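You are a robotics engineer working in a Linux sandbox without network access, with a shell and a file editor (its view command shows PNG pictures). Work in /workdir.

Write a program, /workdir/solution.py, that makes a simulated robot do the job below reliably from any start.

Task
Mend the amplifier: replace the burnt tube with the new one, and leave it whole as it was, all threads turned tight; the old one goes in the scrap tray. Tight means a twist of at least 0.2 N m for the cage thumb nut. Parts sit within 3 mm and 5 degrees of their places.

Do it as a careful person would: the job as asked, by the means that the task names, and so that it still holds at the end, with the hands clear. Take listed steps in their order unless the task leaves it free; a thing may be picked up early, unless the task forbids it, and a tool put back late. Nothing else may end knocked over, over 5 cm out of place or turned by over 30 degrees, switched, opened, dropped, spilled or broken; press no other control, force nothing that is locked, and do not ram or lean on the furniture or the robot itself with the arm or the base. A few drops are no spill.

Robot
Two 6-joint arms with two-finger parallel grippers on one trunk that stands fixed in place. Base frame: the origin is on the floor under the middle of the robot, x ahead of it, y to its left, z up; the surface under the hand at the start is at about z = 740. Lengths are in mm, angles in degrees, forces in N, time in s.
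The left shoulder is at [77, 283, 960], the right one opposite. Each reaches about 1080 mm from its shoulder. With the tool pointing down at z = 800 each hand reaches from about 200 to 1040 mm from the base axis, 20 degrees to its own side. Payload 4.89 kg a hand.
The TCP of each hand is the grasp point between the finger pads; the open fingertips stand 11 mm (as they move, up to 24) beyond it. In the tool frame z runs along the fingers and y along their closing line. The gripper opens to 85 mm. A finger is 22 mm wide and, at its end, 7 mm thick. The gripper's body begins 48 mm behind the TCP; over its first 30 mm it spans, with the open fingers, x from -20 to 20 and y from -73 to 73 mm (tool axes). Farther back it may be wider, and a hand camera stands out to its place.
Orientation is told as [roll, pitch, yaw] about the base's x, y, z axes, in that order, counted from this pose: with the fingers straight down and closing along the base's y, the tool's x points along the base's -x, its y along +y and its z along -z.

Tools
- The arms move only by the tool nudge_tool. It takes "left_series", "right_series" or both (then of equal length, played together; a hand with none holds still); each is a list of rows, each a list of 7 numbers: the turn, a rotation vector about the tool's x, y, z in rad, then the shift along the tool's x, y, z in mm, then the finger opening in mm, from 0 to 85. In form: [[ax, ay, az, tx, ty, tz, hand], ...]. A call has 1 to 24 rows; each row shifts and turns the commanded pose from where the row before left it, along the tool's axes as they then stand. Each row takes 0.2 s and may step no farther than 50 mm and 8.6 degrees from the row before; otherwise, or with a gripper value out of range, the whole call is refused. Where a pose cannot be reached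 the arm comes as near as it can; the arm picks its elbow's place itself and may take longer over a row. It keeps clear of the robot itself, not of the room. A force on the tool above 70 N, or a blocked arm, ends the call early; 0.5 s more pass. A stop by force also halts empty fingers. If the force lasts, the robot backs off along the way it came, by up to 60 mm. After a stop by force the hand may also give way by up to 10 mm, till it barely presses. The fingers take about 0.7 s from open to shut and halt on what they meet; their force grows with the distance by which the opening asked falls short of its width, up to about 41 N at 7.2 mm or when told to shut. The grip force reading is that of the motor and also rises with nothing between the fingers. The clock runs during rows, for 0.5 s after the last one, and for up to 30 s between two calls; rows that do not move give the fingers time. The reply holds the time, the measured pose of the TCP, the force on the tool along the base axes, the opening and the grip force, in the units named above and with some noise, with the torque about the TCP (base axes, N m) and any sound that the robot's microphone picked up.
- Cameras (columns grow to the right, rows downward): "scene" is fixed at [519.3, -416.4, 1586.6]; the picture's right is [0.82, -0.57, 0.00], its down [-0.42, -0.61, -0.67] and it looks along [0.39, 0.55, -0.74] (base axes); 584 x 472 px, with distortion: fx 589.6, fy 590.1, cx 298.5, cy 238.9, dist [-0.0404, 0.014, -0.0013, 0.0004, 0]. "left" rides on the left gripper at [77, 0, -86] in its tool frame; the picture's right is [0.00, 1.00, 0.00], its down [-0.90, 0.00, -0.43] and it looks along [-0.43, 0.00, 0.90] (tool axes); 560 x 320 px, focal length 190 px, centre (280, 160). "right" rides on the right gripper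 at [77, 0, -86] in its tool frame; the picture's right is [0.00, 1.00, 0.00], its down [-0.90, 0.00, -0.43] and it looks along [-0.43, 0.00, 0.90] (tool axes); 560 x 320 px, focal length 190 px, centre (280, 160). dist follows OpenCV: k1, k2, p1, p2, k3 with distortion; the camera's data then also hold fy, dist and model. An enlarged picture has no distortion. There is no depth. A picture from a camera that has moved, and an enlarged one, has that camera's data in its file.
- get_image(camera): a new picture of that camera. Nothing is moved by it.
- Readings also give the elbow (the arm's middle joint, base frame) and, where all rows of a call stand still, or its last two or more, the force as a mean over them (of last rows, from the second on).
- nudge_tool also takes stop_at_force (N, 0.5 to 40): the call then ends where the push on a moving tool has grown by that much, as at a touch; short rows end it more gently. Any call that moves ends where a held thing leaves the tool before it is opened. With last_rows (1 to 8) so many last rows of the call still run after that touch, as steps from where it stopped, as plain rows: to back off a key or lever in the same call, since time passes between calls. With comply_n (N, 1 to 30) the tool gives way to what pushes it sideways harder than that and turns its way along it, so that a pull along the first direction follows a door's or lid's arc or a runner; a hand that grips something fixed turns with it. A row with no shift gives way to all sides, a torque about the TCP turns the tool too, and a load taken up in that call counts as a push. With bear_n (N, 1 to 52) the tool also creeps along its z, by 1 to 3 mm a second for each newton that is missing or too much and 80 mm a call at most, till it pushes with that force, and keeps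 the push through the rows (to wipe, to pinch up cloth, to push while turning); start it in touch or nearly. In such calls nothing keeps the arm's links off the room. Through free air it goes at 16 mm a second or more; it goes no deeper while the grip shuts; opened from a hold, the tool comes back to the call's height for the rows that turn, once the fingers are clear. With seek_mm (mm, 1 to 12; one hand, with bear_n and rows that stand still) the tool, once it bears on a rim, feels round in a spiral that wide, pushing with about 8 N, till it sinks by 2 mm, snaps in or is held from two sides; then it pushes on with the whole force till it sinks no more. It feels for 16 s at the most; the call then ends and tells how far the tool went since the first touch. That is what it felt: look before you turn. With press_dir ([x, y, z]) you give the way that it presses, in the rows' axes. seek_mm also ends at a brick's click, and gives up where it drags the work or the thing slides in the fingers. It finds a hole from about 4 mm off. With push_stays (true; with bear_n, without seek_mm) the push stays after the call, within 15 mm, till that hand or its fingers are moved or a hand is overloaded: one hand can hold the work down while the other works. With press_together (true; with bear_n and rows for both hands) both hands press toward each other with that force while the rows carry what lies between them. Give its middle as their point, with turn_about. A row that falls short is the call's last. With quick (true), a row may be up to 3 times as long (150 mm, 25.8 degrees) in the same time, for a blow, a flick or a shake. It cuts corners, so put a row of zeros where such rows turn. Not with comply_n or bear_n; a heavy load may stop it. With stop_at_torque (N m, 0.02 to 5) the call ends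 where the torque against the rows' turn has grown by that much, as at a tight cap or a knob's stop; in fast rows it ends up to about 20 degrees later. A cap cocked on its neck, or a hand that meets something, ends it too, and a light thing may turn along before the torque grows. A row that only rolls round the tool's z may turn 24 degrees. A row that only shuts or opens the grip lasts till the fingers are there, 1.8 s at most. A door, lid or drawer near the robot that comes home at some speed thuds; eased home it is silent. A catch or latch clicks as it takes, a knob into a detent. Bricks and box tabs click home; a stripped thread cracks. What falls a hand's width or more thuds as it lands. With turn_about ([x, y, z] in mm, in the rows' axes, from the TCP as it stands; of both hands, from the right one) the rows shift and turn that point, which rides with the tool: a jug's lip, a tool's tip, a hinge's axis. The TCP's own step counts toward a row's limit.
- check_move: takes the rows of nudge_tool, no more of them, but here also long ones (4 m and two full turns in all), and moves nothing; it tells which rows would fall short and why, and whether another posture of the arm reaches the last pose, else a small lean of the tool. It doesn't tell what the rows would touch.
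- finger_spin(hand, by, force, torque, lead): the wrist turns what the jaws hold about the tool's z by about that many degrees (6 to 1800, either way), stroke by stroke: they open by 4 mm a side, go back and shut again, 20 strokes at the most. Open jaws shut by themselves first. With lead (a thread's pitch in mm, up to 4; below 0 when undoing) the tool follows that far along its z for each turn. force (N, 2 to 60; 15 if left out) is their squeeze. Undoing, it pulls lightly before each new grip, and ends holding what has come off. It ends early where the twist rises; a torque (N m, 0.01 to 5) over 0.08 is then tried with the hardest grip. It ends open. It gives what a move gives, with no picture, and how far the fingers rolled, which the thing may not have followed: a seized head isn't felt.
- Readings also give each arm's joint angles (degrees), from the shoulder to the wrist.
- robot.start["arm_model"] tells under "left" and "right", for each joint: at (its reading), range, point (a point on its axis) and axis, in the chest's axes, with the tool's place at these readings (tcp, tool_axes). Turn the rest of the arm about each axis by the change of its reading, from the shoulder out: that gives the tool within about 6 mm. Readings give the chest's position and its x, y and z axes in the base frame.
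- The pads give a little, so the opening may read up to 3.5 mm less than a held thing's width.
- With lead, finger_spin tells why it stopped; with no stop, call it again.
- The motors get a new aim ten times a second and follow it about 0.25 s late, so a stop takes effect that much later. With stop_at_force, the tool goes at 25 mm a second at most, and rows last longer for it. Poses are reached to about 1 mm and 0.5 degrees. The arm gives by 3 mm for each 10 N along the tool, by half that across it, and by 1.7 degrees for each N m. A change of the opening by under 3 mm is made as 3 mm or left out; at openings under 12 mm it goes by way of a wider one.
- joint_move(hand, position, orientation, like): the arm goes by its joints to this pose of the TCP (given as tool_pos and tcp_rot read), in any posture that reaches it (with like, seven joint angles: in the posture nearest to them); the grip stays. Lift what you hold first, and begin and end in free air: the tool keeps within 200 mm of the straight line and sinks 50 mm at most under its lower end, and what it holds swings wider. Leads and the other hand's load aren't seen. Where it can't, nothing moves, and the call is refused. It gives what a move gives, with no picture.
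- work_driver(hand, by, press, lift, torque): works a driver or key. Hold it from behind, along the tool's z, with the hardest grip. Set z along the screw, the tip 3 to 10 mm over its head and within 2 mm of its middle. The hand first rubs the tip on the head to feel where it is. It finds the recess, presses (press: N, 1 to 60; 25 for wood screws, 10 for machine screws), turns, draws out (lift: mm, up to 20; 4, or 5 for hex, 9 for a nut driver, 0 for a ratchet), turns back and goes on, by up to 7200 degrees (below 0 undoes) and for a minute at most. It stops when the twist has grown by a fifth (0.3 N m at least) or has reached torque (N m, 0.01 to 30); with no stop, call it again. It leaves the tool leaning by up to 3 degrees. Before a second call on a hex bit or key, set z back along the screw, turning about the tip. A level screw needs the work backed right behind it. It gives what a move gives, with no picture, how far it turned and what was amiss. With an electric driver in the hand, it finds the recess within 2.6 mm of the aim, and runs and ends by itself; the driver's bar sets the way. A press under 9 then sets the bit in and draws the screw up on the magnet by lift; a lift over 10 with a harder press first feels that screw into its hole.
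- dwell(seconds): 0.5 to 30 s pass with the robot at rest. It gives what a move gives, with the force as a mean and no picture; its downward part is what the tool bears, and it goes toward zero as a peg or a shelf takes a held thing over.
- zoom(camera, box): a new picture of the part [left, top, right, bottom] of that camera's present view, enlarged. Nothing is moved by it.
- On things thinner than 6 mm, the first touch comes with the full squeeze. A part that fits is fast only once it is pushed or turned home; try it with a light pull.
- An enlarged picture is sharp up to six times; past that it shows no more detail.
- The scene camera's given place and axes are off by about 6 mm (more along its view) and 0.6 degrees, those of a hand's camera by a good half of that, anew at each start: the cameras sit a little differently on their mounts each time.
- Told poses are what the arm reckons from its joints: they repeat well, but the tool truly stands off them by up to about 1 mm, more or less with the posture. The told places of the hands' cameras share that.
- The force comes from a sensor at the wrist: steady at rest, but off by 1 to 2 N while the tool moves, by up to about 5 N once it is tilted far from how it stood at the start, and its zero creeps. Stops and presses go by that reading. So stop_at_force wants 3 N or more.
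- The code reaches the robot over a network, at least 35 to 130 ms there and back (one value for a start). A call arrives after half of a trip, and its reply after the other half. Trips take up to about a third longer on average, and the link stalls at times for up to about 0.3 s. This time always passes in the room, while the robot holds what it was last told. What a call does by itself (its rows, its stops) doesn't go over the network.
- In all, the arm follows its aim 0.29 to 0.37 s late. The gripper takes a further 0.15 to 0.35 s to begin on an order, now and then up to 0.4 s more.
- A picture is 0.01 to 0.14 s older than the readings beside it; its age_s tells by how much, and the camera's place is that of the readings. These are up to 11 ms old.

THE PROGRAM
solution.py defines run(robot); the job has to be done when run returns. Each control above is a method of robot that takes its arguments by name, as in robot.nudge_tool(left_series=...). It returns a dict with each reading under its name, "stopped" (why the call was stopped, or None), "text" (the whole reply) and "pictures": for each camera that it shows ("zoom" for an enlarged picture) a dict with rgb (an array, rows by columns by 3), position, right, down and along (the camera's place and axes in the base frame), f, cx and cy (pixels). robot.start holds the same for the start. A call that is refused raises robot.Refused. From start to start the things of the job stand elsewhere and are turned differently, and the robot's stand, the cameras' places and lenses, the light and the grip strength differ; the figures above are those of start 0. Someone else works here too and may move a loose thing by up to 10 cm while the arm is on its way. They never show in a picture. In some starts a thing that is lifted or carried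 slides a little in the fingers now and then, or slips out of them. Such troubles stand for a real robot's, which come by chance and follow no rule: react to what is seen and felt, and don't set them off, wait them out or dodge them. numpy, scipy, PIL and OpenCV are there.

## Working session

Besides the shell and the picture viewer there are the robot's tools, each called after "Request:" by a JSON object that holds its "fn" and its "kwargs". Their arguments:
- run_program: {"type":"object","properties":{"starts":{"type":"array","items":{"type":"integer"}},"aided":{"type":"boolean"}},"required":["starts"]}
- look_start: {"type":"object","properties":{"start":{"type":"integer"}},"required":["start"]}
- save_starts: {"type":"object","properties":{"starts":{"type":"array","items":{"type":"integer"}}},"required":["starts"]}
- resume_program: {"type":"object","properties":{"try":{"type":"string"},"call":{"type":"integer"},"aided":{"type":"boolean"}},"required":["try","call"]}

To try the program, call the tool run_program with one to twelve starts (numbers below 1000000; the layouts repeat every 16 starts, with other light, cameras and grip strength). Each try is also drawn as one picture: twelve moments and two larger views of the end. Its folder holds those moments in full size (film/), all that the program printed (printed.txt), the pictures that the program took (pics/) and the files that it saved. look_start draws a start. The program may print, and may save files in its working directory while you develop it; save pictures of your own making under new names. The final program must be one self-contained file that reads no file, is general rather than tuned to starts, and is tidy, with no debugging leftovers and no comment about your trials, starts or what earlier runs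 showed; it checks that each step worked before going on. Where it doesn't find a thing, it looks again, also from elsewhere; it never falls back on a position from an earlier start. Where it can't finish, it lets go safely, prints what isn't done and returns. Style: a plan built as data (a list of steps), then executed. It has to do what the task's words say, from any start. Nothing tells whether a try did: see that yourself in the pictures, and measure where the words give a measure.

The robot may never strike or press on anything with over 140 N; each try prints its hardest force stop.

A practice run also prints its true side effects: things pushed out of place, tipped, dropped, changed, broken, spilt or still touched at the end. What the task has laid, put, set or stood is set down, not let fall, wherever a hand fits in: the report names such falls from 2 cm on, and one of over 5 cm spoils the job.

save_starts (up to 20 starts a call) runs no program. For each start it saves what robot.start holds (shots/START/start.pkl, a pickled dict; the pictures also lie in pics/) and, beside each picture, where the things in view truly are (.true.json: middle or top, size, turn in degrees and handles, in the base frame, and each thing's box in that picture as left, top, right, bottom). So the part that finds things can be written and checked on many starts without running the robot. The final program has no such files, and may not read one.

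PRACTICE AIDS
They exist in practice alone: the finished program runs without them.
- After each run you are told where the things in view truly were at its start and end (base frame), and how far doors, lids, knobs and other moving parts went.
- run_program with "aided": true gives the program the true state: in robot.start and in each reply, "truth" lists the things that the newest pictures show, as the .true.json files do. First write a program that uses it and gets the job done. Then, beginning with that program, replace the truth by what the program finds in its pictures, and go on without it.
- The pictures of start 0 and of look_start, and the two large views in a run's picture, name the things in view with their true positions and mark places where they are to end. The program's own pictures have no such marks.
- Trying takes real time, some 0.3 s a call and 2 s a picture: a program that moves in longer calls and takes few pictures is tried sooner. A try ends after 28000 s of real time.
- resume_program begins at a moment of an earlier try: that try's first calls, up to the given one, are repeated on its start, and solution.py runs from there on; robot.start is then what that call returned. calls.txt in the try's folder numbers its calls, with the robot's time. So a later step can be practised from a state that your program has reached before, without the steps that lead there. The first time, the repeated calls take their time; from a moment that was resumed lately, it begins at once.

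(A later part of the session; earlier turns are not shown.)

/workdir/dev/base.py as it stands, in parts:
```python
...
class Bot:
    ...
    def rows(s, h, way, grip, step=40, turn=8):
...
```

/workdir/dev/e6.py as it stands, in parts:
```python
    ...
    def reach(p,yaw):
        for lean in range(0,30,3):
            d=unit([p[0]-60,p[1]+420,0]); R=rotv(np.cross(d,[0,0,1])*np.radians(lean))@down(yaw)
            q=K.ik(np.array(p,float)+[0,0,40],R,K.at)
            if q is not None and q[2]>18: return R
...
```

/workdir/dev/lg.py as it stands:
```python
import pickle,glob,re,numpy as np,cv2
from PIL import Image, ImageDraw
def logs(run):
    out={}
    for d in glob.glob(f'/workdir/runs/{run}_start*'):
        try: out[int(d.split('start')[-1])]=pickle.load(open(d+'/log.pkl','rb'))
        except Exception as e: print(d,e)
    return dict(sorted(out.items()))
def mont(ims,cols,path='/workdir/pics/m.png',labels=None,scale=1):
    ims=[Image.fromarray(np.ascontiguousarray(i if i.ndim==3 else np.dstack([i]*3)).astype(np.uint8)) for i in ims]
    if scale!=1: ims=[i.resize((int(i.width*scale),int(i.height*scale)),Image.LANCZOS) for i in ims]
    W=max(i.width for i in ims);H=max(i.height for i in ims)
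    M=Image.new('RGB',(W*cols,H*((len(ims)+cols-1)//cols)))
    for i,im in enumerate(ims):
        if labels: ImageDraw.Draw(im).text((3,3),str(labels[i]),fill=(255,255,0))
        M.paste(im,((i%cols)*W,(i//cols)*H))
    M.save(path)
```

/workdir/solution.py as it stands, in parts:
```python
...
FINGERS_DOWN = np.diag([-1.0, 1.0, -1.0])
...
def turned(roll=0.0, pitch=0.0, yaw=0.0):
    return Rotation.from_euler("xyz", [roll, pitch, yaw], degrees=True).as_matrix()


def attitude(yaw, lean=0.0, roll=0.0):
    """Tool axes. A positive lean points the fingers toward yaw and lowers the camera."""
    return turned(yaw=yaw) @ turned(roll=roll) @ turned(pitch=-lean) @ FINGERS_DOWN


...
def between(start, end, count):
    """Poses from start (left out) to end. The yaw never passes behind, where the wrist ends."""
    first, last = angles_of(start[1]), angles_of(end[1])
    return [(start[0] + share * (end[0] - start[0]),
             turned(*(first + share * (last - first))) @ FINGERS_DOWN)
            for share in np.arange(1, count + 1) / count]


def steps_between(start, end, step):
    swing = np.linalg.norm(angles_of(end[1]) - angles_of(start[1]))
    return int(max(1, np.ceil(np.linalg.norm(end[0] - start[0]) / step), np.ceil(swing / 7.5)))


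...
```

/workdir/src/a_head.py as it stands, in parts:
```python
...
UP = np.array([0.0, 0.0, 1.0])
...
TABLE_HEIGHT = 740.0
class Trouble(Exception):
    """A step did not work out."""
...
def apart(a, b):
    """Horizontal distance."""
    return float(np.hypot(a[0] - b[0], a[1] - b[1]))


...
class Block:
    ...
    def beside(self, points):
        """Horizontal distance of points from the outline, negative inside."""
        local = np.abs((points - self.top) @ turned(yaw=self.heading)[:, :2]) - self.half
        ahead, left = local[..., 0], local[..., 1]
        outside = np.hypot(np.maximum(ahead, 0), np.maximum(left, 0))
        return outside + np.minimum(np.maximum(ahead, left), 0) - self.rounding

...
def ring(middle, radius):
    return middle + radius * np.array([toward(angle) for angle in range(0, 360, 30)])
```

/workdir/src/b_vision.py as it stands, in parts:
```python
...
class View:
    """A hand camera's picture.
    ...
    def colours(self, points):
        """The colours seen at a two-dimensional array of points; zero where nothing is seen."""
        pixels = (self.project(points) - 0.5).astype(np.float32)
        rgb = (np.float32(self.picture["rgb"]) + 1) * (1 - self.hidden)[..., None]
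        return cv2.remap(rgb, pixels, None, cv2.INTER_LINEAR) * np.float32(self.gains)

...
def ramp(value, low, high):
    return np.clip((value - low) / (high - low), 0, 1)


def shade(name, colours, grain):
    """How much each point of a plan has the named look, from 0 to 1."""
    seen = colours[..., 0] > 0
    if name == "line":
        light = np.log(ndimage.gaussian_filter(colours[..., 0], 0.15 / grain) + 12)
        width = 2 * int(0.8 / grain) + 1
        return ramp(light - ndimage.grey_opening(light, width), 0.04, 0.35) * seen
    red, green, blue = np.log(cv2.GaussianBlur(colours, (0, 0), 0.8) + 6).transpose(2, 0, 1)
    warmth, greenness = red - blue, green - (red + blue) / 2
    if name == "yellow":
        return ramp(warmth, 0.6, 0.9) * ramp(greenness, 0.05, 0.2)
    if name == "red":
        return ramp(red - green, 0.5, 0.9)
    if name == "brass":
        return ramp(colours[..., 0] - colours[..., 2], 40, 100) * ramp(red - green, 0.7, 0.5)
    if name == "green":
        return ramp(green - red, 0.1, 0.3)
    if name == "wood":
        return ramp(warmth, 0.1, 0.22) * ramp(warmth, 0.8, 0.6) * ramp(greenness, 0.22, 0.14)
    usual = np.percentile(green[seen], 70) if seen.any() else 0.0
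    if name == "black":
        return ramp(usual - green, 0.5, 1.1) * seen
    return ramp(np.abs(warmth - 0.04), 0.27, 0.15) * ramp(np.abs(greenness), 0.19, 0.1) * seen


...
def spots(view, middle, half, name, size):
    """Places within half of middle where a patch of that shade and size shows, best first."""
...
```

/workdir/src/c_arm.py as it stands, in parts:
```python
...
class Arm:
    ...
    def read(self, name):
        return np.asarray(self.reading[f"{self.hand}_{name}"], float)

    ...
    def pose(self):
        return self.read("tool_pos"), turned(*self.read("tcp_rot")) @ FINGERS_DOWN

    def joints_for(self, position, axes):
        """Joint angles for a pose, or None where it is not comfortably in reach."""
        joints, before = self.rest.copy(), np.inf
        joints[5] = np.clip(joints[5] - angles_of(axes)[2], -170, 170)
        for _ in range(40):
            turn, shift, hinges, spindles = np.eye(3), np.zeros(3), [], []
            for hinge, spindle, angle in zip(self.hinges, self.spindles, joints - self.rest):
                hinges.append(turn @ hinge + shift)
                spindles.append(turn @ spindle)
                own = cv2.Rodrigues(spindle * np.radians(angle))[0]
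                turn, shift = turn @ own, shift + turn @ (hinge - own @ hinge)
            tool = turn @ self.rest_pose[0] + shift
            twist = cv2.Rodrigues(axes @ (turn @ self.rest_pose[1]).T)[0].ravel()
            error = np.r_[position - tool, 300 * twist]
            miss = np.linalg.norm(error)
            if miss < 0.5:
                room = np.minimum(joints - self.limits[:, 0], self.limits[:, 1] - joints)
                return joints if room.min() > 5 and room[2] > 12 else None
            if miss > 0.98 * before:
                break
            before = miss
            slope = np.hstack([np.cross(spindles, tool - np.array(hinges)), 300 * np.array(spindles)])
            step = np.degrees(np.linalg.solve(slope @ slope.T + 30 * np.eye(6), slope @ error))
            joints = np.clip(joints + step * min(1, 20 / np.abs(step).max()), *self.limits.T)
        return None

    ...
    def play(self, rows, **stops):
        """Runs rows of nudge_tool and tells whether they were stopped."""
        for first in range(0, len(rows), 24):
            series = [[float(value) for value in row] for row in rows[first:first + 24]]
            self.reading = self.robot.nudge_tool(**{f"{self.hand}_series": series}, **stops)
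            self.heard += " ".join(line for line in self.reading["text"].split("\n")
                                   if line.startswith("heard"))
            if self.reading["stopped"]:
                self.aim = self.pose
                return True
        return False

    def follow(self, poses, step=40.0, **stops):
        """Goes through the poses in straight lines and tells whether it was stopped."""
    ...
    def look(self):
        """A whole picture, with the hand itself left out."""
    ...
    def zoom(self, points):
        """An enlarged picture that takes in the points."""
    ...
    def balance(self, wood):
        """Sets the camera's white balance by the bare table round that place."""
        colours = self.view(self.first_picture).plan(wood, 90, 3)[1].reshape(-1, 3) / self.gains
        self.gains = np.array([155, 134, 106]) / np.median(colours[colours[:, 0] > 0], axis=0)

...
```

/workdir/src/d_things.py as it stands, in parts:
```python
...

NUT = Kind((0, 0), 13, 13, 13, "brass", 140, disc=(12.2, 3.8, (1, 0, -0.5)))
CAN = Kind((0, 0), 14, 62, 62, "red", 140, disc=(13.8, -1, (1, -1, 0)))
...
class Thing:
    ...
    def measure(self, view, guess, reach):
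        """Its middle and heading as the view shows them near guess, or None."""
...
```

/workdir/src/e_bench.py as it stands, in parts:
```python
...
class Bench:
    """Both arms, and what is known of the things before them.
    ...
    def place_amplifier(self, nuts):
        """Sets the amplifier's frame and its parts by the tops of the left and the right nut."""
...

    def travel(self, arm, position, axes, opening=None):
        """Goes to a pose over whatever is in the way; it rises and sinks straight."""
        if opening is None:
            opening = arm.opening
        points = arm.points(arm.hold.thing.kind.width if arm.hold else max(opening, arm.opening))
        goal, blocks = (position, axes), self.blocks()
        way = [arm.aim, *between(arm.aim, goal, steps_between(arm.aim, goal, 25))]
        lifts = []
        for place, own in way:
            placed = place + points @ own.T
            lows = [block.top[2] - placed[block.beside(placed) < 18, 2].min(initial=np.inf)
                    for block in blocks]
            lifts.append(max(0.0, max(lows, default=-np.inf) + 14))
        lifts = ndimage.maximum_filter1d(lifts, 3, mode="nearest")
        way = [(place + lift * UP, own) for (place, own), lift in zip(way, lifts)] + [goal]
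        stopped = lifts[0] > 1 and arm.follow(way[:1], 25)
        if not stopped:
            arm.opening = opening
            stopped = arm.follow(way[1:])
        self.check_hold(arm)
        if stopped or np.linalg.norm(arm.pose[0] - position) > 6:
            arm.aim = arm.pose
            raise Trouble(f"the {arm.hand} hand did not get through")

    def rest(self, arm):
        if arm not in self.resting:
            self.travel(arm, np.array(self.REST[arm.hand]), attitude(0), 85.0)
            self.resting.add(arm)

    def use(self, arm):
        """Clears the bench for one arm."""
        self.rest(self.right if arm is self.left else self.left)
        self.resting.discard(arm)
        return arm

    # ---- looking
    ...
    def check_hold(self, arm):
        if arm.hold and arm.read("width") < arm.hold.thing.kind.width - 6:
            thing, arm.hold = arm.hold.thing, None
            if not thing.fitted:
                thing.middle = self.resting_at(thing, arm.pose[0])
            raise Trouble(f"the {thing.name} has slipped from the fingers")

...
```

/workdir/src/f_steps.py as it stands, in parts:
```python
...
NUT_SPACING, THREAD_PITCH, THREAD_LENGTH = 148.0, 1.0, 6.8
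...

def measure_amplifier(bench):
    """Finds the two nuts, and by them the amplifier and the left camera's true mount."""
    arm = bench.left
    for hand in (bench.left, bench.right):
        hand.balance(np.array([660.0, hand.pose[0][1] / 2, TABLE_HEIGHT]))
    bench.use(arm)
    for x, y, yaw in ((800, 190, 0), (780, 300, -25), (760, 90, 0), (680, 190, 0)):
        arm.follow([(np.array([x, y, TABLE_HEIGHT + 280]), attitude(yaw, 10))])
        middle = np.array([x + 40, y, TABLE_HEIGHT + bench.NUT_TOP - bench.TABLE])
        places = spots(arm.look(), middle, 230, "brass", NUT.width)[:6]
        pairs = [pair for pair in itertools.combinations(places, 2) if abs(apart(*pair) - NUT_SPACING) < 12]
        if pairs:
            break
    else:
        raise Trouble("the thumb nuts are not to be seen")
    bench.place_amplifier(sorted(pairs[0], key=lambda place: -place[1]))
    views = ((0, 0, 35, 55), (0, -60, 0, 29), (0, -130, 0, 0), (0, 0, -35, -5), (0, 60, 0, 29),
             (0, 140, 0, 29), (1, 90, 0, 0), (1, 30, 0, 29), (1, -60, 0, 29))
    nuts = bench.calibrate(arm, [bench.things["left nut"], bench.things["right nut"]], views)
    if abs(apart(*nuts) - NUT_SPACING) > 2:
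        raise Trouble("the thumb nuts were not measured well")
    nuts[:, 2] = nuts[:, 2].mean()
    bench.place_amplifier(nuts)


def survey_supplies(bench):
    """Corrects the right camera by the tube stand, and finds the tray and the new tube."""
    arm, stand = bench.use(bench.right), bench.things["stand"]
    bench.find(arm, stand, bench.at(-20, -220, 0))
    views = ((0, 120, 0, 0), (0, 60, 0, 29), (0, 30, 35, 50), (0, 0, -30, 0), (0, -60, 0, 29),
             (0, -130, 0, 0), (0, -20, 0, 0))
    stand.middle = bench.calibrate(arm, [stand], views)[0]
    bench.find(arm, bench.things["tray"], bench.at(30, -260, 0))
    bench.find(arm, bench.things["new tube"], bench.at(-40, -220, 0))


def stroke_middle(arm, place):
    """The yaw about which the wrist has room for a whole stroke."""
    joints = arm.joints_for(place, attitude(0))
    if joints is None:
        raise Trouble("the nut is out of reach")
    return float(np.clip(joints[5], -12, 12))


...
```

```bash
    bench.feel_in(arm, nut.home + THREAD_LENGTH * UP - axes @ arm.hold.middle, axes, 5.5, 1.1, 16.0)
    nut.middle, nut.fitted = nut.home, True
    arm.grip(36.0)
    arm.settle(position + THREAD_LENGTH * UP, axes)
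    slack, depth = arm.read("ft_torque")[2], 0.0
    arm.grip(0.0)
    while depth < THREAD_LENGTH + 4:
        step = 23.5 if depth < THREAD_LENGTH - 2 else 8.0
        if arm.spin(STROKE, step, stop_at_torque=0.12):
            for _ in range(10):
                if arm.read("ft_torque")[2] - slack < TIGHT:
                    arm.spin(1.0)
            if arm.read("ft_torque")[2] - slack >= TIGHT:
                break
        swept = first - angles_of(arm.aim[1])[2]
        depth += THREAD_PITCH * max(swept, 60) / 360
        height = position[2] + max(THREAD_LENGTH - depth, 0)
        arm.regrip(36.0, -swept, arm.aim[0][2] - height)
    else:
        raise Trouble(f"the {name} does not come tight")
    bench.release(arm)
    bench.aim_camera(arm, nut.home, 24, 150, slant=29)
    fit = nut.measure(arm.zoom(ring(nut.home, 30)), nut.home, 12)
    if fit is None or apart(fit[0], nut.home) > 1.3:
        raise Trouble(f"the {name} is not down on the cage")


def withdraw(bench):
    for arm in (bench.left, bench.right):
        bench.rest(arm)


PLAN = [
    ("measure the amplifier", measure_amplifier),
    ("find the tray and the new tube", survey_supplies),
    ("undo the left nut", undo_nut, "left nut"),
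    ("undo the right nut", undo_nut, "right nut"),
    ("take off the cage", take_off_cage),
    ("take off the screening can", take_off_can),
    ("pull the burnt tube", pull_burnt_tube),
    ("lay the burnt tube in the scrap tray", scrap_burnt_tube),
    ("fetch the new tube", fetch_new_tube),
    ("plug in the new tube", plug_in_new_tube),
    ("put on the screening can", put_on_can),
    ("put on the cage", put_on_cage),
    ("tighten the left nut", screw_on_nut, "left nut"),
    ("tighten the right nut", screw_on_nut, "right nut"),
    ("withdraw the hands", withdraw),
]
ATTEMPTS = 4


def carry_out(robot, bench, what, action, *arguments):
    """Tries one step a few times and tells whether it got done."""
    for _ in range(ATTEMPTS):
        try:
            action(bench, *arguments)
            return True
        except (Trouble, robot.Refused) as trouble:
            print(f"{what}: {trouble}")
            bench.let_go()
    return False


def run(robot):
    bench = Bench(robot)
    for number, step in enumerate(PLAN):
        if not carry_out(robot, bench, *step):
            print("Not done:", "; ".join(what for what, *_ in PLAN[number:]))
            carry_out(robot, bench, *PLAN[-1])
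            return
    print("The amplifier is mended.")
EOF
cat > /workdir/dev/shim.py <<'EOF'


# ---- development logging (not part of the final program)
import pickle as _pk, traceback as _tb, time as _tm
LOG = []
class _Rec:
    def __init__(s, robot):
        s._r = robot; s.start = robot.start; s.Refused = robot.Refused; s.truth = {}; s.clock = 0; s.n = 0; s.last_truth = None
    def __getattr__(s, name):
        f = getattr(s._r, name)
        def call(**k):
            r = f(**k); s.n += 1; s.clock = r.get('clock', s.clock)
            if 'truth' in r: s.last_truth = r['truth']
            e = dict(t='call', n=s.n, name=name, clock=s.clock, args={a: (len(b) if a.endswith('series') else b) for a, b in k.items()})
            for h in ('left', 'right'):
                if h + '_series' in k:
                    e.update(hand=h, pos=r[h+'_tool_pos'], rot=r[h+'_tcp_rot'], F=r[h+'_force'], T=r[h+'_ft_torque'], w=r[h+'_width'], stopped=r['stopped'],
                             extra=[l for l in r['text'].split('\n') if not l.startswith(('left', 'right', 'chest', 'clock', 'stopped'))])
            LOG.append(e); return r
        return call
def _pack(v):
    p = dict(v.picture); p['rgb'] = cv2.imencode('.png', np.asarray(p['rgb']))[1]
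    return dict(picture=p, tool_axes=v.tool_axes, gains=v.gains, position=v.position, axes=v.axes, hidden=cv2.imencode('.png', v.hidden)[1])
_run, _carry, _measure, _spots, _cal, _fp, _fd = run, carry_out, Thing.measure, spots, Arm.calibrate, fit_pattern, fit_disc
_R = [None]; _raw = [None]
def fit_pattern(*a):
    _raw[0] = _fp(*a); return _raw[0]
def fit_disc(*a):
    _raw[0] = _fd(*a); return _raw[0]
def _m(self, view, guess, reach):
    out = _measure(self, view, guess, reach)
    LOG.append(dict(t='measure', n=_R[0].n, name=self.name, view=_pack(view), guess=guess, reach=reach, out=out, raw=_raw[0], truth=_R[0].last_truth))
    return out
Thing.measure = _m
def spots(view, middle, half, name, size):
    out = _spots(view, middle, half, name, size)
    LOG.append(dict(t='spots', n=_R[0].n, view=_pack(view), args=(middle, half, name, size), out=out, truth=_R[0].last_truth))
    return out
def _c(self, sightings, marks):
    out = _cal(self, sightings, marks)
    LOG.append(dict(t='cal', n=_R[0].n, hand=self.hand, mount=self.mount, marks=out, count=len(sightings)))
    return out
Arm.calibrate = _c
def carry_out(robot, bench, what, *a):
    LOG.append(dict(t='step', n=robot.n, what=what, clock=robot.clock, cpu=_tm.process_time(),
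                    state=dict(origin=bench.origin, heading=bench.heading, things={k: (t.middle, t.heading, t.home, t.fitted) for k, t in bench.things.items()},
                               arms={h.hand: (h.mount, h.gains, h.aim, h.opening) for h in (bench.left, bench.right)})))
    if STOP_AT and what == STOP_AT: raise SystemExit
    return _carry(robot, bench, what, *a)
STOP_AT = None
def run(robot):
    _R[0] = _Rec(robot)
    try: _run(_R[0])
    except SystemExit: print('stopped before', STOP_AT)
    except Exception: print(_tb.format_exc()[-1200:])
    _pk.dump(LOG, open('log.pkl', 'wb'))
EOF
cat > /workdir/dev/build.sh <<'EOF'
#!/bin/bash
# build.sh final | dev [stop step]
cd /workdir; cat src/[a-f]_*.py > solution.py
if [ "$1" = dev ]; then cat dev/shim.py >> solution.py; [ -n "$2" ] && echo "STOP_AT = '$2'" >> solution.py; fi
python3 -m py_compile solution.py && wc -l solution.py
EOF
chmod +x /workdir/dev/build.sh; /workdir/dev/build.sh dev "undo the left nut"; cd /workdir; cat > dev/t.py <<'EOF'
import sys,time,pickle,glob; sys.path.insert(0,'/workdir')
from solution import *
class R: pass
r=R(); r.start=pickle.load(open('shots/0/start.pkl','rb'))
b=Bench(r); a=b.left
t=time.time()
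for p,ax in (([870,214,900],attitude(0)),([870,214,900],attitude(140)),([870,214,900],attitude(-160)),([870,66,900],attitude(138)),([870,66,900],attitude(-162)),([870,66,940],attitude(0)),([870,66,990],attitude(0)),([855,140,840],attitude(0,45)),([660,10,765],attitude(90,-45)),([660,-100,765],attitude(90,-45))):
    q=a.joints_for(np.array(p,float),ax); print(p,angles_of(ax).round(),None if q is None else q.round())
print(time.time()-t, len(a.points(30)))
for s in range(16):
    r.start=pickle.load(open(f'shots/{s}/start.pkl','rb')); b=Bench(r)
    for h in (b.left,b.right): h.balance(np.array([660.0, h.pose[0][1] / 2, TABLE_HEIGHT]))
    print(s,b.left.gains.round(2),b.right.gains.round(2))
EOF
python3 dev/t.py
```

```text
28:[('new tube', [870.0, 143.0, 836.0], -165.0, 1, [22.0, 22.0, 53.0])]
31:[('new tube', [870.0, 143.0, 836.0], -166.0, 1, [22.0, 22.0, 53.0])]
36:[('new tube', [870.0, 140.0, 829.0], -165.0, 0, [22.0, 22.0, 53.0])]
1173 solution.py
[870, 214, 900] [0. 0. 0.] [  5.  53.  48. 101.  90.   5.]
[870, 214, 900] [  0.   0. 140.] None
[870, 214, 900] [   0.    0. -160.] None
[870, 66, 900] [  0.   0. 138.] None
[870, 66, 900] [   0.    0. -162.] None
[870, 66, 940] [0. 0. 0.] [15. 64. 20. 84. 90. 15.]
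[870, 66, 990] [0. 0. 0.] None
[855, 140, 840] [  0. -45.   0.] [ 13.  51.  86. 181.  99.   9.]
[660, 10, 765] [-0. 45. 90.] None
[660, -100, 765] [-0. 45. 90.] None
0.013654947280883789 414
0 [1.08 1.08 1.19] [0.97 0.93 0.96]
1 [1.03 1.02 1.06] [0.93 0.93 0.93]
2 [1.04 1.02 1.09] [0.93 0.92 0.95]
3 [0.97 0.95 0.97] [0.93 0.92 0.93]
4 [0.89 0.89 0.93] [0.86 0.9  0.93]
5 [1.2  1.18 1.16] [0.88 0.87 0.86]
6 [0.92 0.91 0.91] [0.92 0.91 0.9 ]
7 [1.   1.   1.04] [0.98 1.   1.04]
8 [1.16 1.19 1.25] [1.17 1.2  1.24]
9 [0.99 1.01 1.04] [0.61 0.57 0.55]
10 [0.87 0.89 0.92] [0.95 0.95 0.95]
11 [1.04 1.12 1.18] [0.99 1.   0.99]
12 [1.18 1.12 1.12] [0.83 0.79 0.76]
13 [1.1  1.13 1.26] [1.17 1.21 1.28]
14 [1.19 1.1  1.07] [0.91 0.87 0.84]
15 [0.91 0.95 1.  ] [0.84 0.84 0.86]
```

```bash
cd /workdir; sed -i 's/joints\[5\] = np.clip(joints\[5\] - angles_of(axes)\[2\], -170, 170)/joints[5] = np.clip(joints[5] + angles_of(axes)[2], -170, 170)/' src/c_arm.py; sed -i 's/return float(np.clip(joints\[5\], -12, 12))/return float(np.clip(-joints[5], -12, 12))/' src/f_steps.py; dev/build.sh dev "undo the left nut"; python3 dev/t.py | head -11
cat > dev/rep.py <<'EOF'
import sys,pickle,glob,re,numpy as np,cv2
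sys.path.insert(0,'/workdir/dev')
from lg import *
S={}
exec(''.join(open(f).read() for f in sorted(glob.glob('/workdir/src/[a-f]_*.py'))),S) if False else None
def src():
    import types; m=types.ModuleType('sol'); sys.modules['sol']=m
    exec(''.join(open(f).read() for f in sorted(glob.glob('/workdir/src/[a-f]_*.py'))),m.__dict__); return m
def view(m,d):
    p=dict(d['picture']); p['rgb']=cv2.imdecode(p['rgb'],1)
    v=m.View(p,d['tool_axes'],np.zeros(6),d['gains']); v.position=d['position']; v.axes=d['axes']; v.hidden=cv2.imdecode(d['hidden'],0); return v
TN={'left nut':'cage thumb nut','right nut':'cage thumb nut','cage':'black tube cage','can':'red screening can','tray':'amp scrap','burnt tube':'burnt tube','new tube':'new tube'}
def true_of(e):
    c=[t for t in (e['truth'] or []) if t['name']==TN.get(e['name'])]
    if not c: return None
    return min(c,key=lambda t:np.linalg.norm(np.array(t.get('centre',t.get('top')))[:2]-e['guess'][:2]))
def calls(l,a=0,b=1e9):
    for e in l:
        if not a<=e['n']<=b: continue
        if e['t']=='step': print('==',e['what'],e['clock'])
        elif e['t']=='call' and 'pos' in e: print(e['n'],e['clock'],e['hand'][0],list(e['args'].values()),e['pos'],e['rot'],'F',e['F'],'T',e['T'][2],'w',e['w'],(e['stopped'] or '')[:60],' '.join(e['extra'])[:100])
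        elif e['t']=='measure':
            t=true_of(e); print('   measure',e['name'],e['guess'].round(1),'->',None if e['raw'] is None else [np.round(x,2) for x in e['raw']],'ok' if e['out'] else 'NONE',t and (t.get('centre',t.get('top')),t['yaw'],t.get('tilt')))
        elif e['t']=='spots': print('   spots',e['args'][2],[p[:2].round() for p in e['out'][:4]])
        elif e['t']=='cal': print('   cal',e['hand'],e['mount'].round(2),e['marks'].round(2).tolist(),e['count'])
if __name__=='__main__':
    L=logs(sys.argv[1]); calls(L[int(sys.argv[2])],*map(float,sys.argv[3:]))
EOF
```

```text
1173 solution.py
[870, 214, 900] [0. 0. 0.] [  5.  53.  48. 101.  90.   5.]
[870, 214, 900] [  0.   0. 140.] [  5.  53.  48. 101.  90. 145.]
[870, 214, 900] [   0.    0. -160.] [   5.   53.   48.  101.   90. -155.]
[870, 66, 900] [  0.   0. 138.] [ 15.  64.  27.  91.  90. 153.]
[870, 66, 900] [   0.    0. -162.] [  15.   64.   27.   91.   90. -147.]
[870, 66, 940] [0. 0. 0.] [15. 64. 20. 84. 90. 15.]
[870, 66, 990] [0. 0. 0.] None
[855, 140, 840] [  0. -45.   0.] [ 13.  51.  86. 181.  99.   9.]
[660, 10, 765] [-0. 45. 90.] [ 10.  48.  98. 156.  46. 104.]
[660, -100, 765] [-0. 45. 90.] [ 19.  54.  88. 160.  48. 116.]
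0.014936685562133789 414
```

Request:
{"fn": "run_program", "kwargs": {"starts": [0,3,9,12], "aided": true}}

```text
start 0: the program ran to its end; ended at 46 s after 32 calls; force stops 0; side effects: none; picture: runs/012_start0/film.png
truly, at the start (base frame, mm): black tube cage middle [870.0, 140.0, 836.0], turned -90.0 degrees; new tube middle [857.0, -137.0, 762.0], turned -41.0 degrees; red screening can middle [870.0, 140.0, 833.0], turned -90.0 degrees; cage thumb nut middle [870.0, 214.0, 879.0], turned -90.0 degrees; cage thumb nut middle [870.0, 66.0, 879.0], turned -90.0 degrees; amp scrap top [960.0, -150.0, 755.0], turned -90.0 degrees
truly, at the end (base frame, mm): black tube cage middle [870.0, 140.0, 836.0], turned -90.0 degrees; new tube middle [858.0, -138.0, 762.0], turned -41.0 degrees; red screening can middle [870.0, 140.0, 833.0], turned -90.0 degrees; cage thumb nut middle [870.0, 214.0, 879.0], turned -83.0 degrees; cage thumb nut middle [870.0, 66.0, 879.0], turned -90.0 degrees; amp scrap top [960.0, -150.0, 755.0], turned -90.0 degrees
measure the amplifier: the left hand did not get through
measure the amplifier: the left hand did not get through
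measure the amplifier: the left hand did not get through
measure the amplifier: the left hand did not get through
Not done: measure the amplifier; find the tray and the new tube; undo the left nut; undo the right nut; take off the cage; take off the screening can; pull the burnt tube; lay the burnt tube in the scrap tray; fetch the new tube; plug in the new tube; put on the screening can; put on the cage; tighten the left nut; tighten the right nut; withdraw the hands

start 3: the program ran to its end; ended at 71 s after 46 calls; force stops 0; side effects: none; picture: runs/012_start3/film.png
truly, at the start (base frame, mm): black tube cage middle [870.0, 190.0, 836.0], turned -90.0 degrees; new tube middle [829.0, 29.0, 762.0], turned -16.0 degrees; red screening can middle [870.0, 190.0, 833.0], turned -90.0 degrees; cage thumb nut middle [870.0, 264.0, 879.0], turned -90.0 degrees; cage thumb nut middle [870.0, 116.0, 879.0], turned -90.0 degrees; amp scrap top [960.0, -100.0, 755.0], turned -90.0 degrees; scrap tray middle [960.0, -100.0, 765.0], turned -90.0 degrees
truly, at the end (base frame, mm): black tube cage middle [870.0, 190.0, 836.0], turned -90.0 degrees; new tube middle [829.0, 29.0, 762.0], turned -16.0 degrees; red screening can middle [870.0, 190.0, 833.0], turned -90.0 degrees; cage thumb nut middle [870.0, 264.0, 879.0], turned -90.0 degrees; cage thumb nut middle [870.0, 116.0, 879.0], turned -90.0 degrees; amp scrap top [960.0, -100.0, 755.0], turned -90.0 degrees; amplifier chassis middle [895.0, 190.0, 818.0], turned -90.0 degrees
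measure the amplifier: the left hand did not get through
measure the amplifier: the left hand did not get through
measure the amplifier: the left hand did not get through
measure the amplifier: the left hand did not get through
Not done: measure the amplifier; find the tray and the new tube; undo the left nut; undo the right nut; take off the cage; take off the screening can; pull the burnt tube; lay the burnt tube in the scrap tray; fetch the new tube; plug in the new tube; put on the screening can; put on the cage; tighten the left nut; tighten the right nut; withdraw the hands

start 9: the program ran to its end; ended at 53 s after 38 calls; force stops 0; side effects: none; picture: runs/012_start9/film.png
truly, at the start (base frame, mm): black tube cage middle [870.0, 140.0, 836.0], turned -90.0 degrees; new tube middle [849.0, -121.0, 762.0], turned -64.0 degrees; red screening can middle [870.0, 140.0, 833.0], turned -90.0 degrees; cage thumb nut middle [870.0, 214.0, 879.0], turned -90.0 degrees; cage thumb nut middle [870.0, 66.0, 879.0], turned -90.0 degrees; amp scrap top [932.0, -85.0, 755.0], turned -84.0 degrees; amplifier chassis middle [895.0, 140.0, 818.0], turned -90.0 degrees; scrap tray middle [932.0, -85.0, 765.0], turned -84.0 degrees
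truly, at the end (base frame, mm): black tube cage middle [870.0, 140.0, 836.0], turned -90.0 degrees; new tube middle [849.0, -121.0, 762.0], turned -64.0 degrees; red screening can middle [870.0, 140.0, 833.0], turned -90.0 degrees; cage thumb nut middle [870.0, 214.0, 879.0], turned -90.0 degrees; cage thumb nut middle [870.0, 66.0, 879.0], turned -90.0 degrees; amp scrap top [932.0, -85.0, 755.0], turned -84.0 degrees
measure the amplifier: the thumb nuts are not to be seen
measure the amplifier: the thumb nuts are not to be seen
measure the amplifier: the left hand did not get through
measure the amplifier: the left hand did not get through
Not done: measure the amplifier; find the tray and the new tube; undo the left nut; undo the right nut; take off the cage; take off the screening can; pull the burnt tube; lay the burnt tube in the scrap tray; fetch the new tube; plug in the new tube; put on the screening can; put on the cage; tighten the left nut; tighten the right nut; withdraw the hands

start 12: the program ran to its end; ended at 53 s after 40 calls; force stops 0; side effects: none; picture: runs/012_start12/film.png
truly, at the start (base frame, mm): black tube cage middle [870.0, 140.0, 836.0], turned -90.0 degrees; new tube middle [744.0, -60.0, 751.0], turned -11.0 degrees; red screening can middle [870.0, 140.0, 833.0], turned -90.0 degrees; cage thumb nut middle [870.0, 214.0, 879.0], turned -90.0 degrees; cage thumb nut middle [870.0, 66.0, 879.0], turned -90.0 degrees; amp scrap top [933.0, -105.0, 755.0], turned 82.0 degrees
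truly, at the end (base frame, mm): black tube cage middle [870.0, 140.0, 836.0], turned -90.0 degrees; new tube middle [744.0, -60.0, 751.0], turned -11.0 degrees; red screening can middle [870.0, 140.0, 833.0], turned -90.0 degrees; cage thumb nut middle [870.0, 214.0, 879.0], turned -90.0 degrees; cage thumb nut middle [870.0, 66.0, 879.0], turned -90.0 degrees; amp scrap top [933.0, -105.0, 755.0], turned 82.0 degrees
measure the amplifier: the left hand did not get through
measure the amplifier: the left hand did not get through
measure the amplifier: the left hand did not get through
measure the amplifier: the left hand did not get through
Not done: measure the amplifier; find the tray and the new tube; undo the left nut; undo the right nut; take off the cage; take off the screening can; pull the burnt tube; lay the burnt tube in the scrap tray; fetch the new tube; plug in the new tube; put on the screening can; put on the cage; tighten the left nut; tighten the right nut; withdraw the hands
```

```bash
cd /workdir; python3 dev/rep.py 012 0 | cut -c1-230 | head -40; python3 dev/rep.py 012 9 | cut -c1-200 | head -14
```

```text
== measure the amplifier 0
1 3.1 r [12] [520.0, -350.2, 980.1] [0.0, 0.0, 0.0] F [-0.1, 0.0, 1.0] T 0.0 w 85.2  
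2 5.7 l [9] [799.4, 190.0, 1019.6] [-0.1, -9.7, 0.2] F [-0.5, 0.5, 0.2] T -0.02 w 85.2  
   spots brass [array([873., 217.]), array([868.,  68.]), array([856.,   2.]), array([891.,  -0.])]
4 8.0 l [7] [862.5, 218.3, 945.5] [0.1, -35.0, -1.7] F [-1.4, 0.0, 0.7] T 0.02 w 85.2  
   measure left nut [873. 217. 886.] -> [array([872.84, 217.1 , 886.  ]), np.float64(13.25)] ok ([870.0, 214.0, 879.0], -90.0, 0)
6 11.3 l [12] [874.4, 213.8, 930.9] [-0.3, 0.0, -61.6] F [-0.1, 0.3, -0.1] T 0.01 w 85.2  
   measure left nut [873. 217. 886.] -> [array([874.41, 213.46, 886.  ]), np.float64(12.8)] ok ([870.0, 214.0, 879.0], -90.0, 0)
8 14.6 l [12] [822.0, 160.0, 950.0] [-0.1, 0.1, -131.7] F [0.0, 0.5, -0.4] T -0.02 w 85.2  
   measure left nut [873. 217. 886.] -> [array([871.39, 209.96, 886.  ]), np.float64(12.64)] ok ([870.0, 214.0, 879.0], -90.0, 0)
10 17.4 l [10] [872.3, 190.6, 920.6] [-0.2, 35.0, -91.6] F [0.1, -1.5, 0.1] T -0.02 w 85.2  
   measure left nut [873. 217. 886.] -> [array([873.65, 211.26, 886.  ]), np.float64(12.54)] ok ([870.0, 214.0, 879.0], -90.0, 0)
12 18.7 l [23] [870.2, 193.4, 921.0] [0.4, 32.3, -80.9] F [0.2, -1.5, 0.0] T -0.04 w 85.2  
13 19.9 l [14] [863.1, 194.4, 927.9] [0.5, 28.9, -74.9] F [0.5, -1.1, -0.3] T -0.04 w 85.2  
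   spots brass [array([670., 128.]), array([874., 212.]), array([648., 198.]), array([668., 301.])]
15 22.5 l [9] [989.8, 277.1, 872.7] [17.3, 0.3, -52.9] F [-0.5, -0.5, 0.1] T 0.0 w 85.2  
16 25.1 l [9] [799.9, 189.2, 1019.1] [0.0, -10.3, 0.2] F [0.2, 0.2, -0.1] T -0.02 w 85.2  
   spots brass [array([873., 217.]), array([870.,  68.]), array([856.,   2.]), array([890.,  -0.])]
18 27.4 l [7] [862.8, 216.4, 945.1] [0.2, -34.8, -1.1] F [-1.2, -0.4, 1.2] T 0.05 w 85.2  
   measure left nut [873. 217. 886.] -> [array([873.08, 217.4 , 886.  ]), np.float64(13.44)] ok ([870.0, 214.0, 879.0], -83.0, 0)
20 30.7 l [12] [874.9, 212.4, 930.8] [0.0, 0.0, -61.2] F [0.0, 0.4, -0.1] T 0.01 w 85.2  
   measure left nut [873. 217. 886.] -> [array([874.42, 213.46, 886.  ]), np.float64(12.81)] ok ([870.0, 214.0, 879.0], -83.0, 0)
22 33.9 l [12] [822.4, 158.1, 949.0] [0.1, 0.1, -130.9] F [0.3, 0.1, -0.2] T 0.01 w 85.2  
   measure left nut [873. 217. 886.] -> [array([871.56, 209.69, 886.  ]), np.float64(12.6)] ok ([870.0, 214.0, 879.0], -83.0, 0)
24 36.8 l [10] [872.5, 190.1, 920.3] [-0.1, 35.1, -91.0] F [-0.1, -1.6, 0.2] T -0.02 w 85.2  
   measure left nut [873. 217. 886.] -> [array([873.62, 211.27, 886.  ]), np.float64(12.52)] ok ([870.0, 214.0, 879.0], -83.0, 0)
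26 38.2 l [23] [871.5, 191.7, 920.8] [0.1, 33.0, -82.8] F [0.3, -1.2, 0.2] T -0.03 w 85.2  
27 39.3 l [14] [864.0, 192.5, 927.8] [0.6, 29.5, -76.3] F [0.3, -1.1, -0.1] T -0.04 w 85.2  
   spots brass [array([670., 130.]), array([874., 212.]), array([651., 194.]), array([668., 307.])]
29 40.4 l [5] [865.0, 194.1, 927.7] [0.6, 29.5, -76.4] F [0.2, -1.3, 0.1] T -0.06 w 85.2  
   spots brass [array([672., 132.]), array([874., 212.]), array([631., 267.]), array([652., 195.])]
31 43.3 l [10] [734.0, 314.3, 951.7] [25.5, -3.2, -43.8] F [-0.2, -1.1, 0.2] T 0.02 w 85.2  
== withdraw the hands 43.3
32 46.1 l [10] [560.3, 400.2, 979.6] [-0.3, 0.0, 0.2] F [0.2, 0.4, -0.4] T 0.0 w 85.2  
== measure the amplifier 0
1 3.1 r [12] [519.5, -349.9, 979.7] [0.1, 0.0, 0.0] F [-0.1, 0.1, -0.2] T -0.01 w 85.2  
2 5.2 l [7] [799.3, 190.4, 1019.4] [-0.2, -9.8, 0.1] F [0.0, 0.2, -0.1] T 0.02 w 85.2  
   spots brass [array([866., 211.]), array([866.,  50.]), array([834.,  38.]), array([840., -16.])]
4 7.0 l [5] [780.3, 300.6, 1019.5] [0.1, -10.2, -24.8] F [0.1, -0.7, -0.3] T 0.04 w 85.2  
   spots brass [array([866., 213.]), array([754., 459.]), array([739., 432.])]
6 9.3 l [7] [759.8, 90.8, 1020.3] [-0.2, -9.8, -0.2] F [-0.4, 0.4, -0.9] T 0.0 w 85.2  
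   spots brass [array([828., -52.]), array([822.,   2.]), array([866.,  63.])]
8 11.1 l [5] [679.8, 190.9, 1019.6] [-0.3, -9.8, -0.2] F [0.5, -0.4, -0.9] T 0.03 w 85.2  
   spots brass [array([796., -12.]), array([772.,  42.]), array([825., 420.]), array([848., 211.])]
10 12.7 l [4] [799.8, 190.1, 1019.9] [-0.2, -9.7, -0.3] F [-0.3, 0.7, -0.1] T 0.0 w 85.2  
   spots brass [array([832.,  38.]), array([866., 211.]), array([866.,  49.]), array([842., -16.])]
12 14.6 l [5] [780.0, 300.4, 1020.1] [-0.2, -10.2, -24.9] F [-0.1, -0.4, -0.2] T 0.04 w 85.2  
   spots brass [array([866., 214.]), array([754., 460.]), array([738., 429.])]
```

```bash
cd /workdir; cat src/[a-f]_*.py > solution.py; cat >> solution.py <<'EOF'
def run(robot):
    r=robot.start
    p=np.array(r['left_tool_pos']); A=turned(*r['left_tcp_rot'])@FINGERS_DOWN
    print(r['left_joint angles'])
    aim=(p,A); goal=(np.array([872,218,931.]),attitude(58)); rows=[]
    for position, axes in between(aim, goal, steps_between(aim, goal, 25)):
        here, own = aim
        rows.append([float(v) for v in [*Rotation.from_matrix(own.T @ axes).as_rotvec(), *(own.T @ (position - here)), 85]]); aim=position,axes
    print(robot.check_move(left_series=rows)['text'])
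    r=robot.nudge_tool(left_series=rows); print(r['text']); print(list(r))
EOF
```

```text
(no output)
```

Request:
{"fn": "resume_program", "kwargs": {"try": "012_start0", "call": 10, "aided": true}}

```text
start 0: the program ran to its end; ended at 19 s after 2 calls; force stops 0; side effects: none; picture: runs/013_start0/film.png
truly, at the start (base frame, mm): black tube cage middle [870.0, 140.0, 836.0], turned -90.0 degrees; new tube middle [857.0, -137.0, 762.0], turned -41.0 degrees; red screening can middle [870.0, 140.0, 833.0], turned -90.0 degrees; cage thumb nut middle [870.0, 214.0, 879.0], turned -90.0 degrees; cage thumb nut middle [870.0, 66.0, 879.0], turned -90.0 degrees; amp scrap top [960.0, -150.0, 755.0], turned -90.0 degrees
truly, at the end (base frame, mm): black tube cage middle [870.0, 140.0, 836.0], turned -90.0 degrees; new tube middle [857.0, -137.0, 762.0], turned -41.0 degrees; red screening can middle [870.0, 140.0, 833.0], turned -90.0 degrees; cage thumb nut middle [870.0, 214.0, 879.0], turned -90.0 degrees; cage thumb nut middle [870.0, 66.0, 879.0], turned -90.0 degrees; amp scrap top [960.0, -150.0, 755.0], turned -90.0 degrees; amplifier chassis middle [895.0, 140.0, 818.0], turned -90.0 degrees; amplifier repair board middle [940.0, 140.0, 751.0], turned -90.0 degrees; tube amplifier leaflet middle [1193.0, 136.0, 873.0], turned -89.0 degrees; scrap tray middle [960.0, -150.0, 765.0], turned -90.0 degrees
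[15.8, 66.0, 0.0, 23.6, 79.6, 123.8, -72.8]
left hand would fall short: row 2, 3, 4, 5, 6, 7, 8, 10 (row 2: joint 3 at its end (1 is at the shoulder); short by 2.0 mm and 4.0 degrees; another posture of the arm reaches the last pose)
clock: 18.6
left_tool_pos: [870.2, 193.8, 920.7]
left_tcp_rot: [0.4, 32.3, -81.3]
left_force: [0.4, -1.3, -0.3]
left_ft_torque: [0.17, 0.13, -0.05]
left_width: 85.2
left_grasp_force: 0.0
left_joint angles: [14.6, 73.5, 0.0, 6.4, 66.3, 119.6, -63.2]
left_elbow: [452.9, 310.0, 1081.0]
left hand out of reach, approached as far as the arm can: row 2 (row 2: joint 3 at its end (1 is at the shoulder); short by 2.0 mm and 4.0 degrees)
right_tool_pos: [519.9, -349.9, 980.1]
right_tcp_rot: [0.0, 0.0, 0.0]
right_force: [-0.5, -0.5, 1.0]
right_ft_torque: [0.07, -0.06, -0.01]
right_width: 85.2
right_grasp_force: 0.1
right_joint angles: [-8.1, -1.5, 0.0, 116.0, 114.5, 90.0, -8.1]
right_elbow: [50.1, -410.9, 1385.1]
left joints allow a turn about the tool's z of: [110.0, -230.0]
chest position: [-0.1, -0.1, 960.0]
chest axes: [[1.0, 0.0, 0.0], [0.0, 1.0, 0.0], [0.0, 0.0, 1.0]]
['stopped', 'text', 'clock', 'left_tool_pos', 'left_tcp_rot', 'left_force', 'left_ft_torque', 'left_width', 'left_grasp_force', 'left_joint angles', 'left_elbow', 'left hand out of reach, approached as far as the arm can', 'right_tool_pos', 'right_tcp_rot', 'right_force', 'right_ft_torque', 'right_width', 'right_grasp_force', 'right_joint angles', 'right_elbow', "left joints allow a turn about the tool's z of", 'chest position', 'chest axes', 'truth', 'pictures']
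```

```bash
cd /workdir; cat > dev/ed.py <<'EOF'
def sub(f,a,b,n=1):
    p='/workdir/src/'+f; s=open(p).read()
    assert s.count(a)>=1,(f,a)
    assert n==0 or s.count(a)==n,(f,a,s.count(a))
    open(p,'w').write(s.replace(a,b))
def cut(f,a,b,new):
    p='/workdir/src/'+f; s=open(p).read(); i=s.index(a); j=s.index(b,i+1) if b else len(s)
    open(p,'w').write(s[:i]+new+s[j:])
EOF
cat > dev/t.py <<'EOF'
import sys; sys.path.insert(0,'/workdir/dev')
from ed import *
sub('c_arm.py','''            if self.reading["stopped"]:
''','''            if self.reading["stopped"] or "out of reach" in self.reading["text"]:
''')
sub('c_arm.py','''    def joints_for(self, position, axes):
        """Joint angles for a pose, or None where it is not comfortably in reach."""''','''    def joints_for(self, position, axes, bend=16.0):
        """Joint angles for a pose, or None where the elbow would be bent by less than bend."""''')
sub('c_arm.py',"room.min() > 5 and room[2] > 12","room.min() > 3 and joints[2] > bend")
cut('e_bench.py','    def travel(self','    def rest(self','''    def travel(self, arm, position, axes, opening=None):
        """Goes to a pose over whatever is in the way; it rises and sinks straight."""
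        if opening is None:
            opening = arm.opening
        points = arm.points(arm.hold.thing.kind.width if arm.hold else max(opening, arm.opening))
        goal, blocks = (position, axes), self.blocks()

        def lift(place, own):
            placed = place + points @ own.T
            return max([0.0] + [block.top[2] + 14 - placed[block.beside(placed) < 18, 2].min(initial=np.inf)
                                for block in blocks])

        def drawn_in(place, own):
            inward = (arm.hinges[0] - place) * [1, 1, 0] / apart(arm.hinges[0], place)
            for back in range(0, 200, 10):
                nearer = place + back * inward
                if arm.joints_for(nearer + lift(nearer, own) * UP, own, 10) is not None:
                    return nearer, own
            raise Trouble(f"the {arm.hand} hand finds no way")

        way = between(arm.aim, goal, steps_between(arm.aim, goal, 25))
        way = [arm.aim, *(drawn_in(*pose) for pose in way[:-1]), goal]
        lifts = [lift(*pose) for pose in way]
        way = [(place + more * UP, own)
               for (place, own), more in zip(way, ndimage.maximum_filter1d(lifts, 3, mode="nearest"))]
        stopped = way[0][0][2] > arm.aim[0][2] + 1 and arm.follow(way[:1], 25)
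        if not stopped:
            arm.opening = opening
            stopped = arm.follow(way[1:] + [goal])
        self.check_hold(arm)
        if stopped or np.linalg.norm(arm.pose[0] - position) > 6:
            arm.aim = arm.pose
            raise Trouble(f"the {arm.hand} hand did not get through")

''')
sub('b_vision.py','''        return ramp(colours[..., 0] - colours[..., 2], 40, 100) * ramp(red - green, 0.7, 0.5)
''','''        bright = ramp(colours[..., 0], 100, 160) * ramp(warmth, 0.15, 0.3)
        return (0.6 * bright + 0.4 * ramp(warmth, 0.55, 0.8)) * ramp(red - green, 0.7, 0.5)
''')
sub('d_things.py','disc=(12.2,','disc=(12.6,')
cut('f_steps.py','def measure_amplifier','    nuts = bench.calibrate','''def spot_nuts(arm):
    """The tops of the left and the right thumb nut, as far as the uncorrected camera tells."""
    for x, y, yaw in ((800, 190, 0), (780, 300, -25), (760, 90, 0), (680, 190, 0)):
        arm.follow([(np.array([x, y, TABLE_HEIGHT + 280]), attitude(yaw, 10))])
        middle, nuts = np.array([x + 40, y, TABLE_HEIGHT + Bench.NUT_TOP - Bench.TABLE]), []
        for place in spots(arm.look(), middle, 230, "brass", NUT.width)[:6]:
            fit = Thing("nut", NUT).measure(arm.zoom(ring(place, 38)), place, 22)
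            if fit:
                for other in nuts:
                    if abs(apart(other, fit[0]) - NUT_SPACING) < 10:
                        return sorted((other, fit[0]), key=lambda nut: -nut[1])
                nuts.append(fit[0])
    raise Trouble("the thumb nuts are not to be seen")


def measure_amplifier(bench):
    """Finds the two nuts, and by them the amplifier and the left camera's true mount."""
    for arm in (bench.left, bench.right):
        arm.balance(np.array([660.0, arm.pose[0][1] / 2, TABLE_HEIGHT]))
    arm = bench.use(bench.left)
    if bench.origin is not None:
        bench.travel(arm, np.array(bench.REST["left"]), attitude(0))
    bench.place_amplifier(spot_nuts(arm))
    views = ((0, 0, 35, 55), (0, -60, 0, 29), (0, -130, 0, 0), (1, -60, 0, 29), (1, 30, 10, 35),
             (1, 90, 0, 0), (0, 150, -30, -5), (0, 120, 0, 29), (0, 40, 0, 29))
''')
sub('f_steps.py','((0, 120, 0, 0), (0, 60, 0, 29), (0, 30, 35, 50), (0, 0, -30, 0), (0, -60, 0, 29),\n             (0, -130, 0, 0), (0, -20, 0, 0))',
 '((0, 130, 0, 0), (0, 90, 0, 29), (0, 30, 35, 50), (0, -20, 0, 29), (0, -80, 0, 0),\n             (0, -140, -30, 0), (0, -150, 0, 29))')
EOF
python3 dev/t.py
sed -i "s/extra=\[l for l in r\['text'\].split('\\\\n') if not l.startswith(('left', 'right', 'chest', 'clock', 'stopped'))\]/extra=[l for l in r['text'].split('\\\\n') if 'allow a turn' not in l and not l.startswith(('left_', 'right_', 'chest', 'clock', 'stopped'))]/" dev/shim.py; grep -n extra dev/shim.py; dev/build.sh dev "undo the left nut"
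```

```text
18:                             extra=[l for l in r['text'].split('\n') if 'allow a turn' not in l and not l.startswith(('left_', 'right_', 'chest', 'clock', 'stopped'))])
1191 solution.py
```

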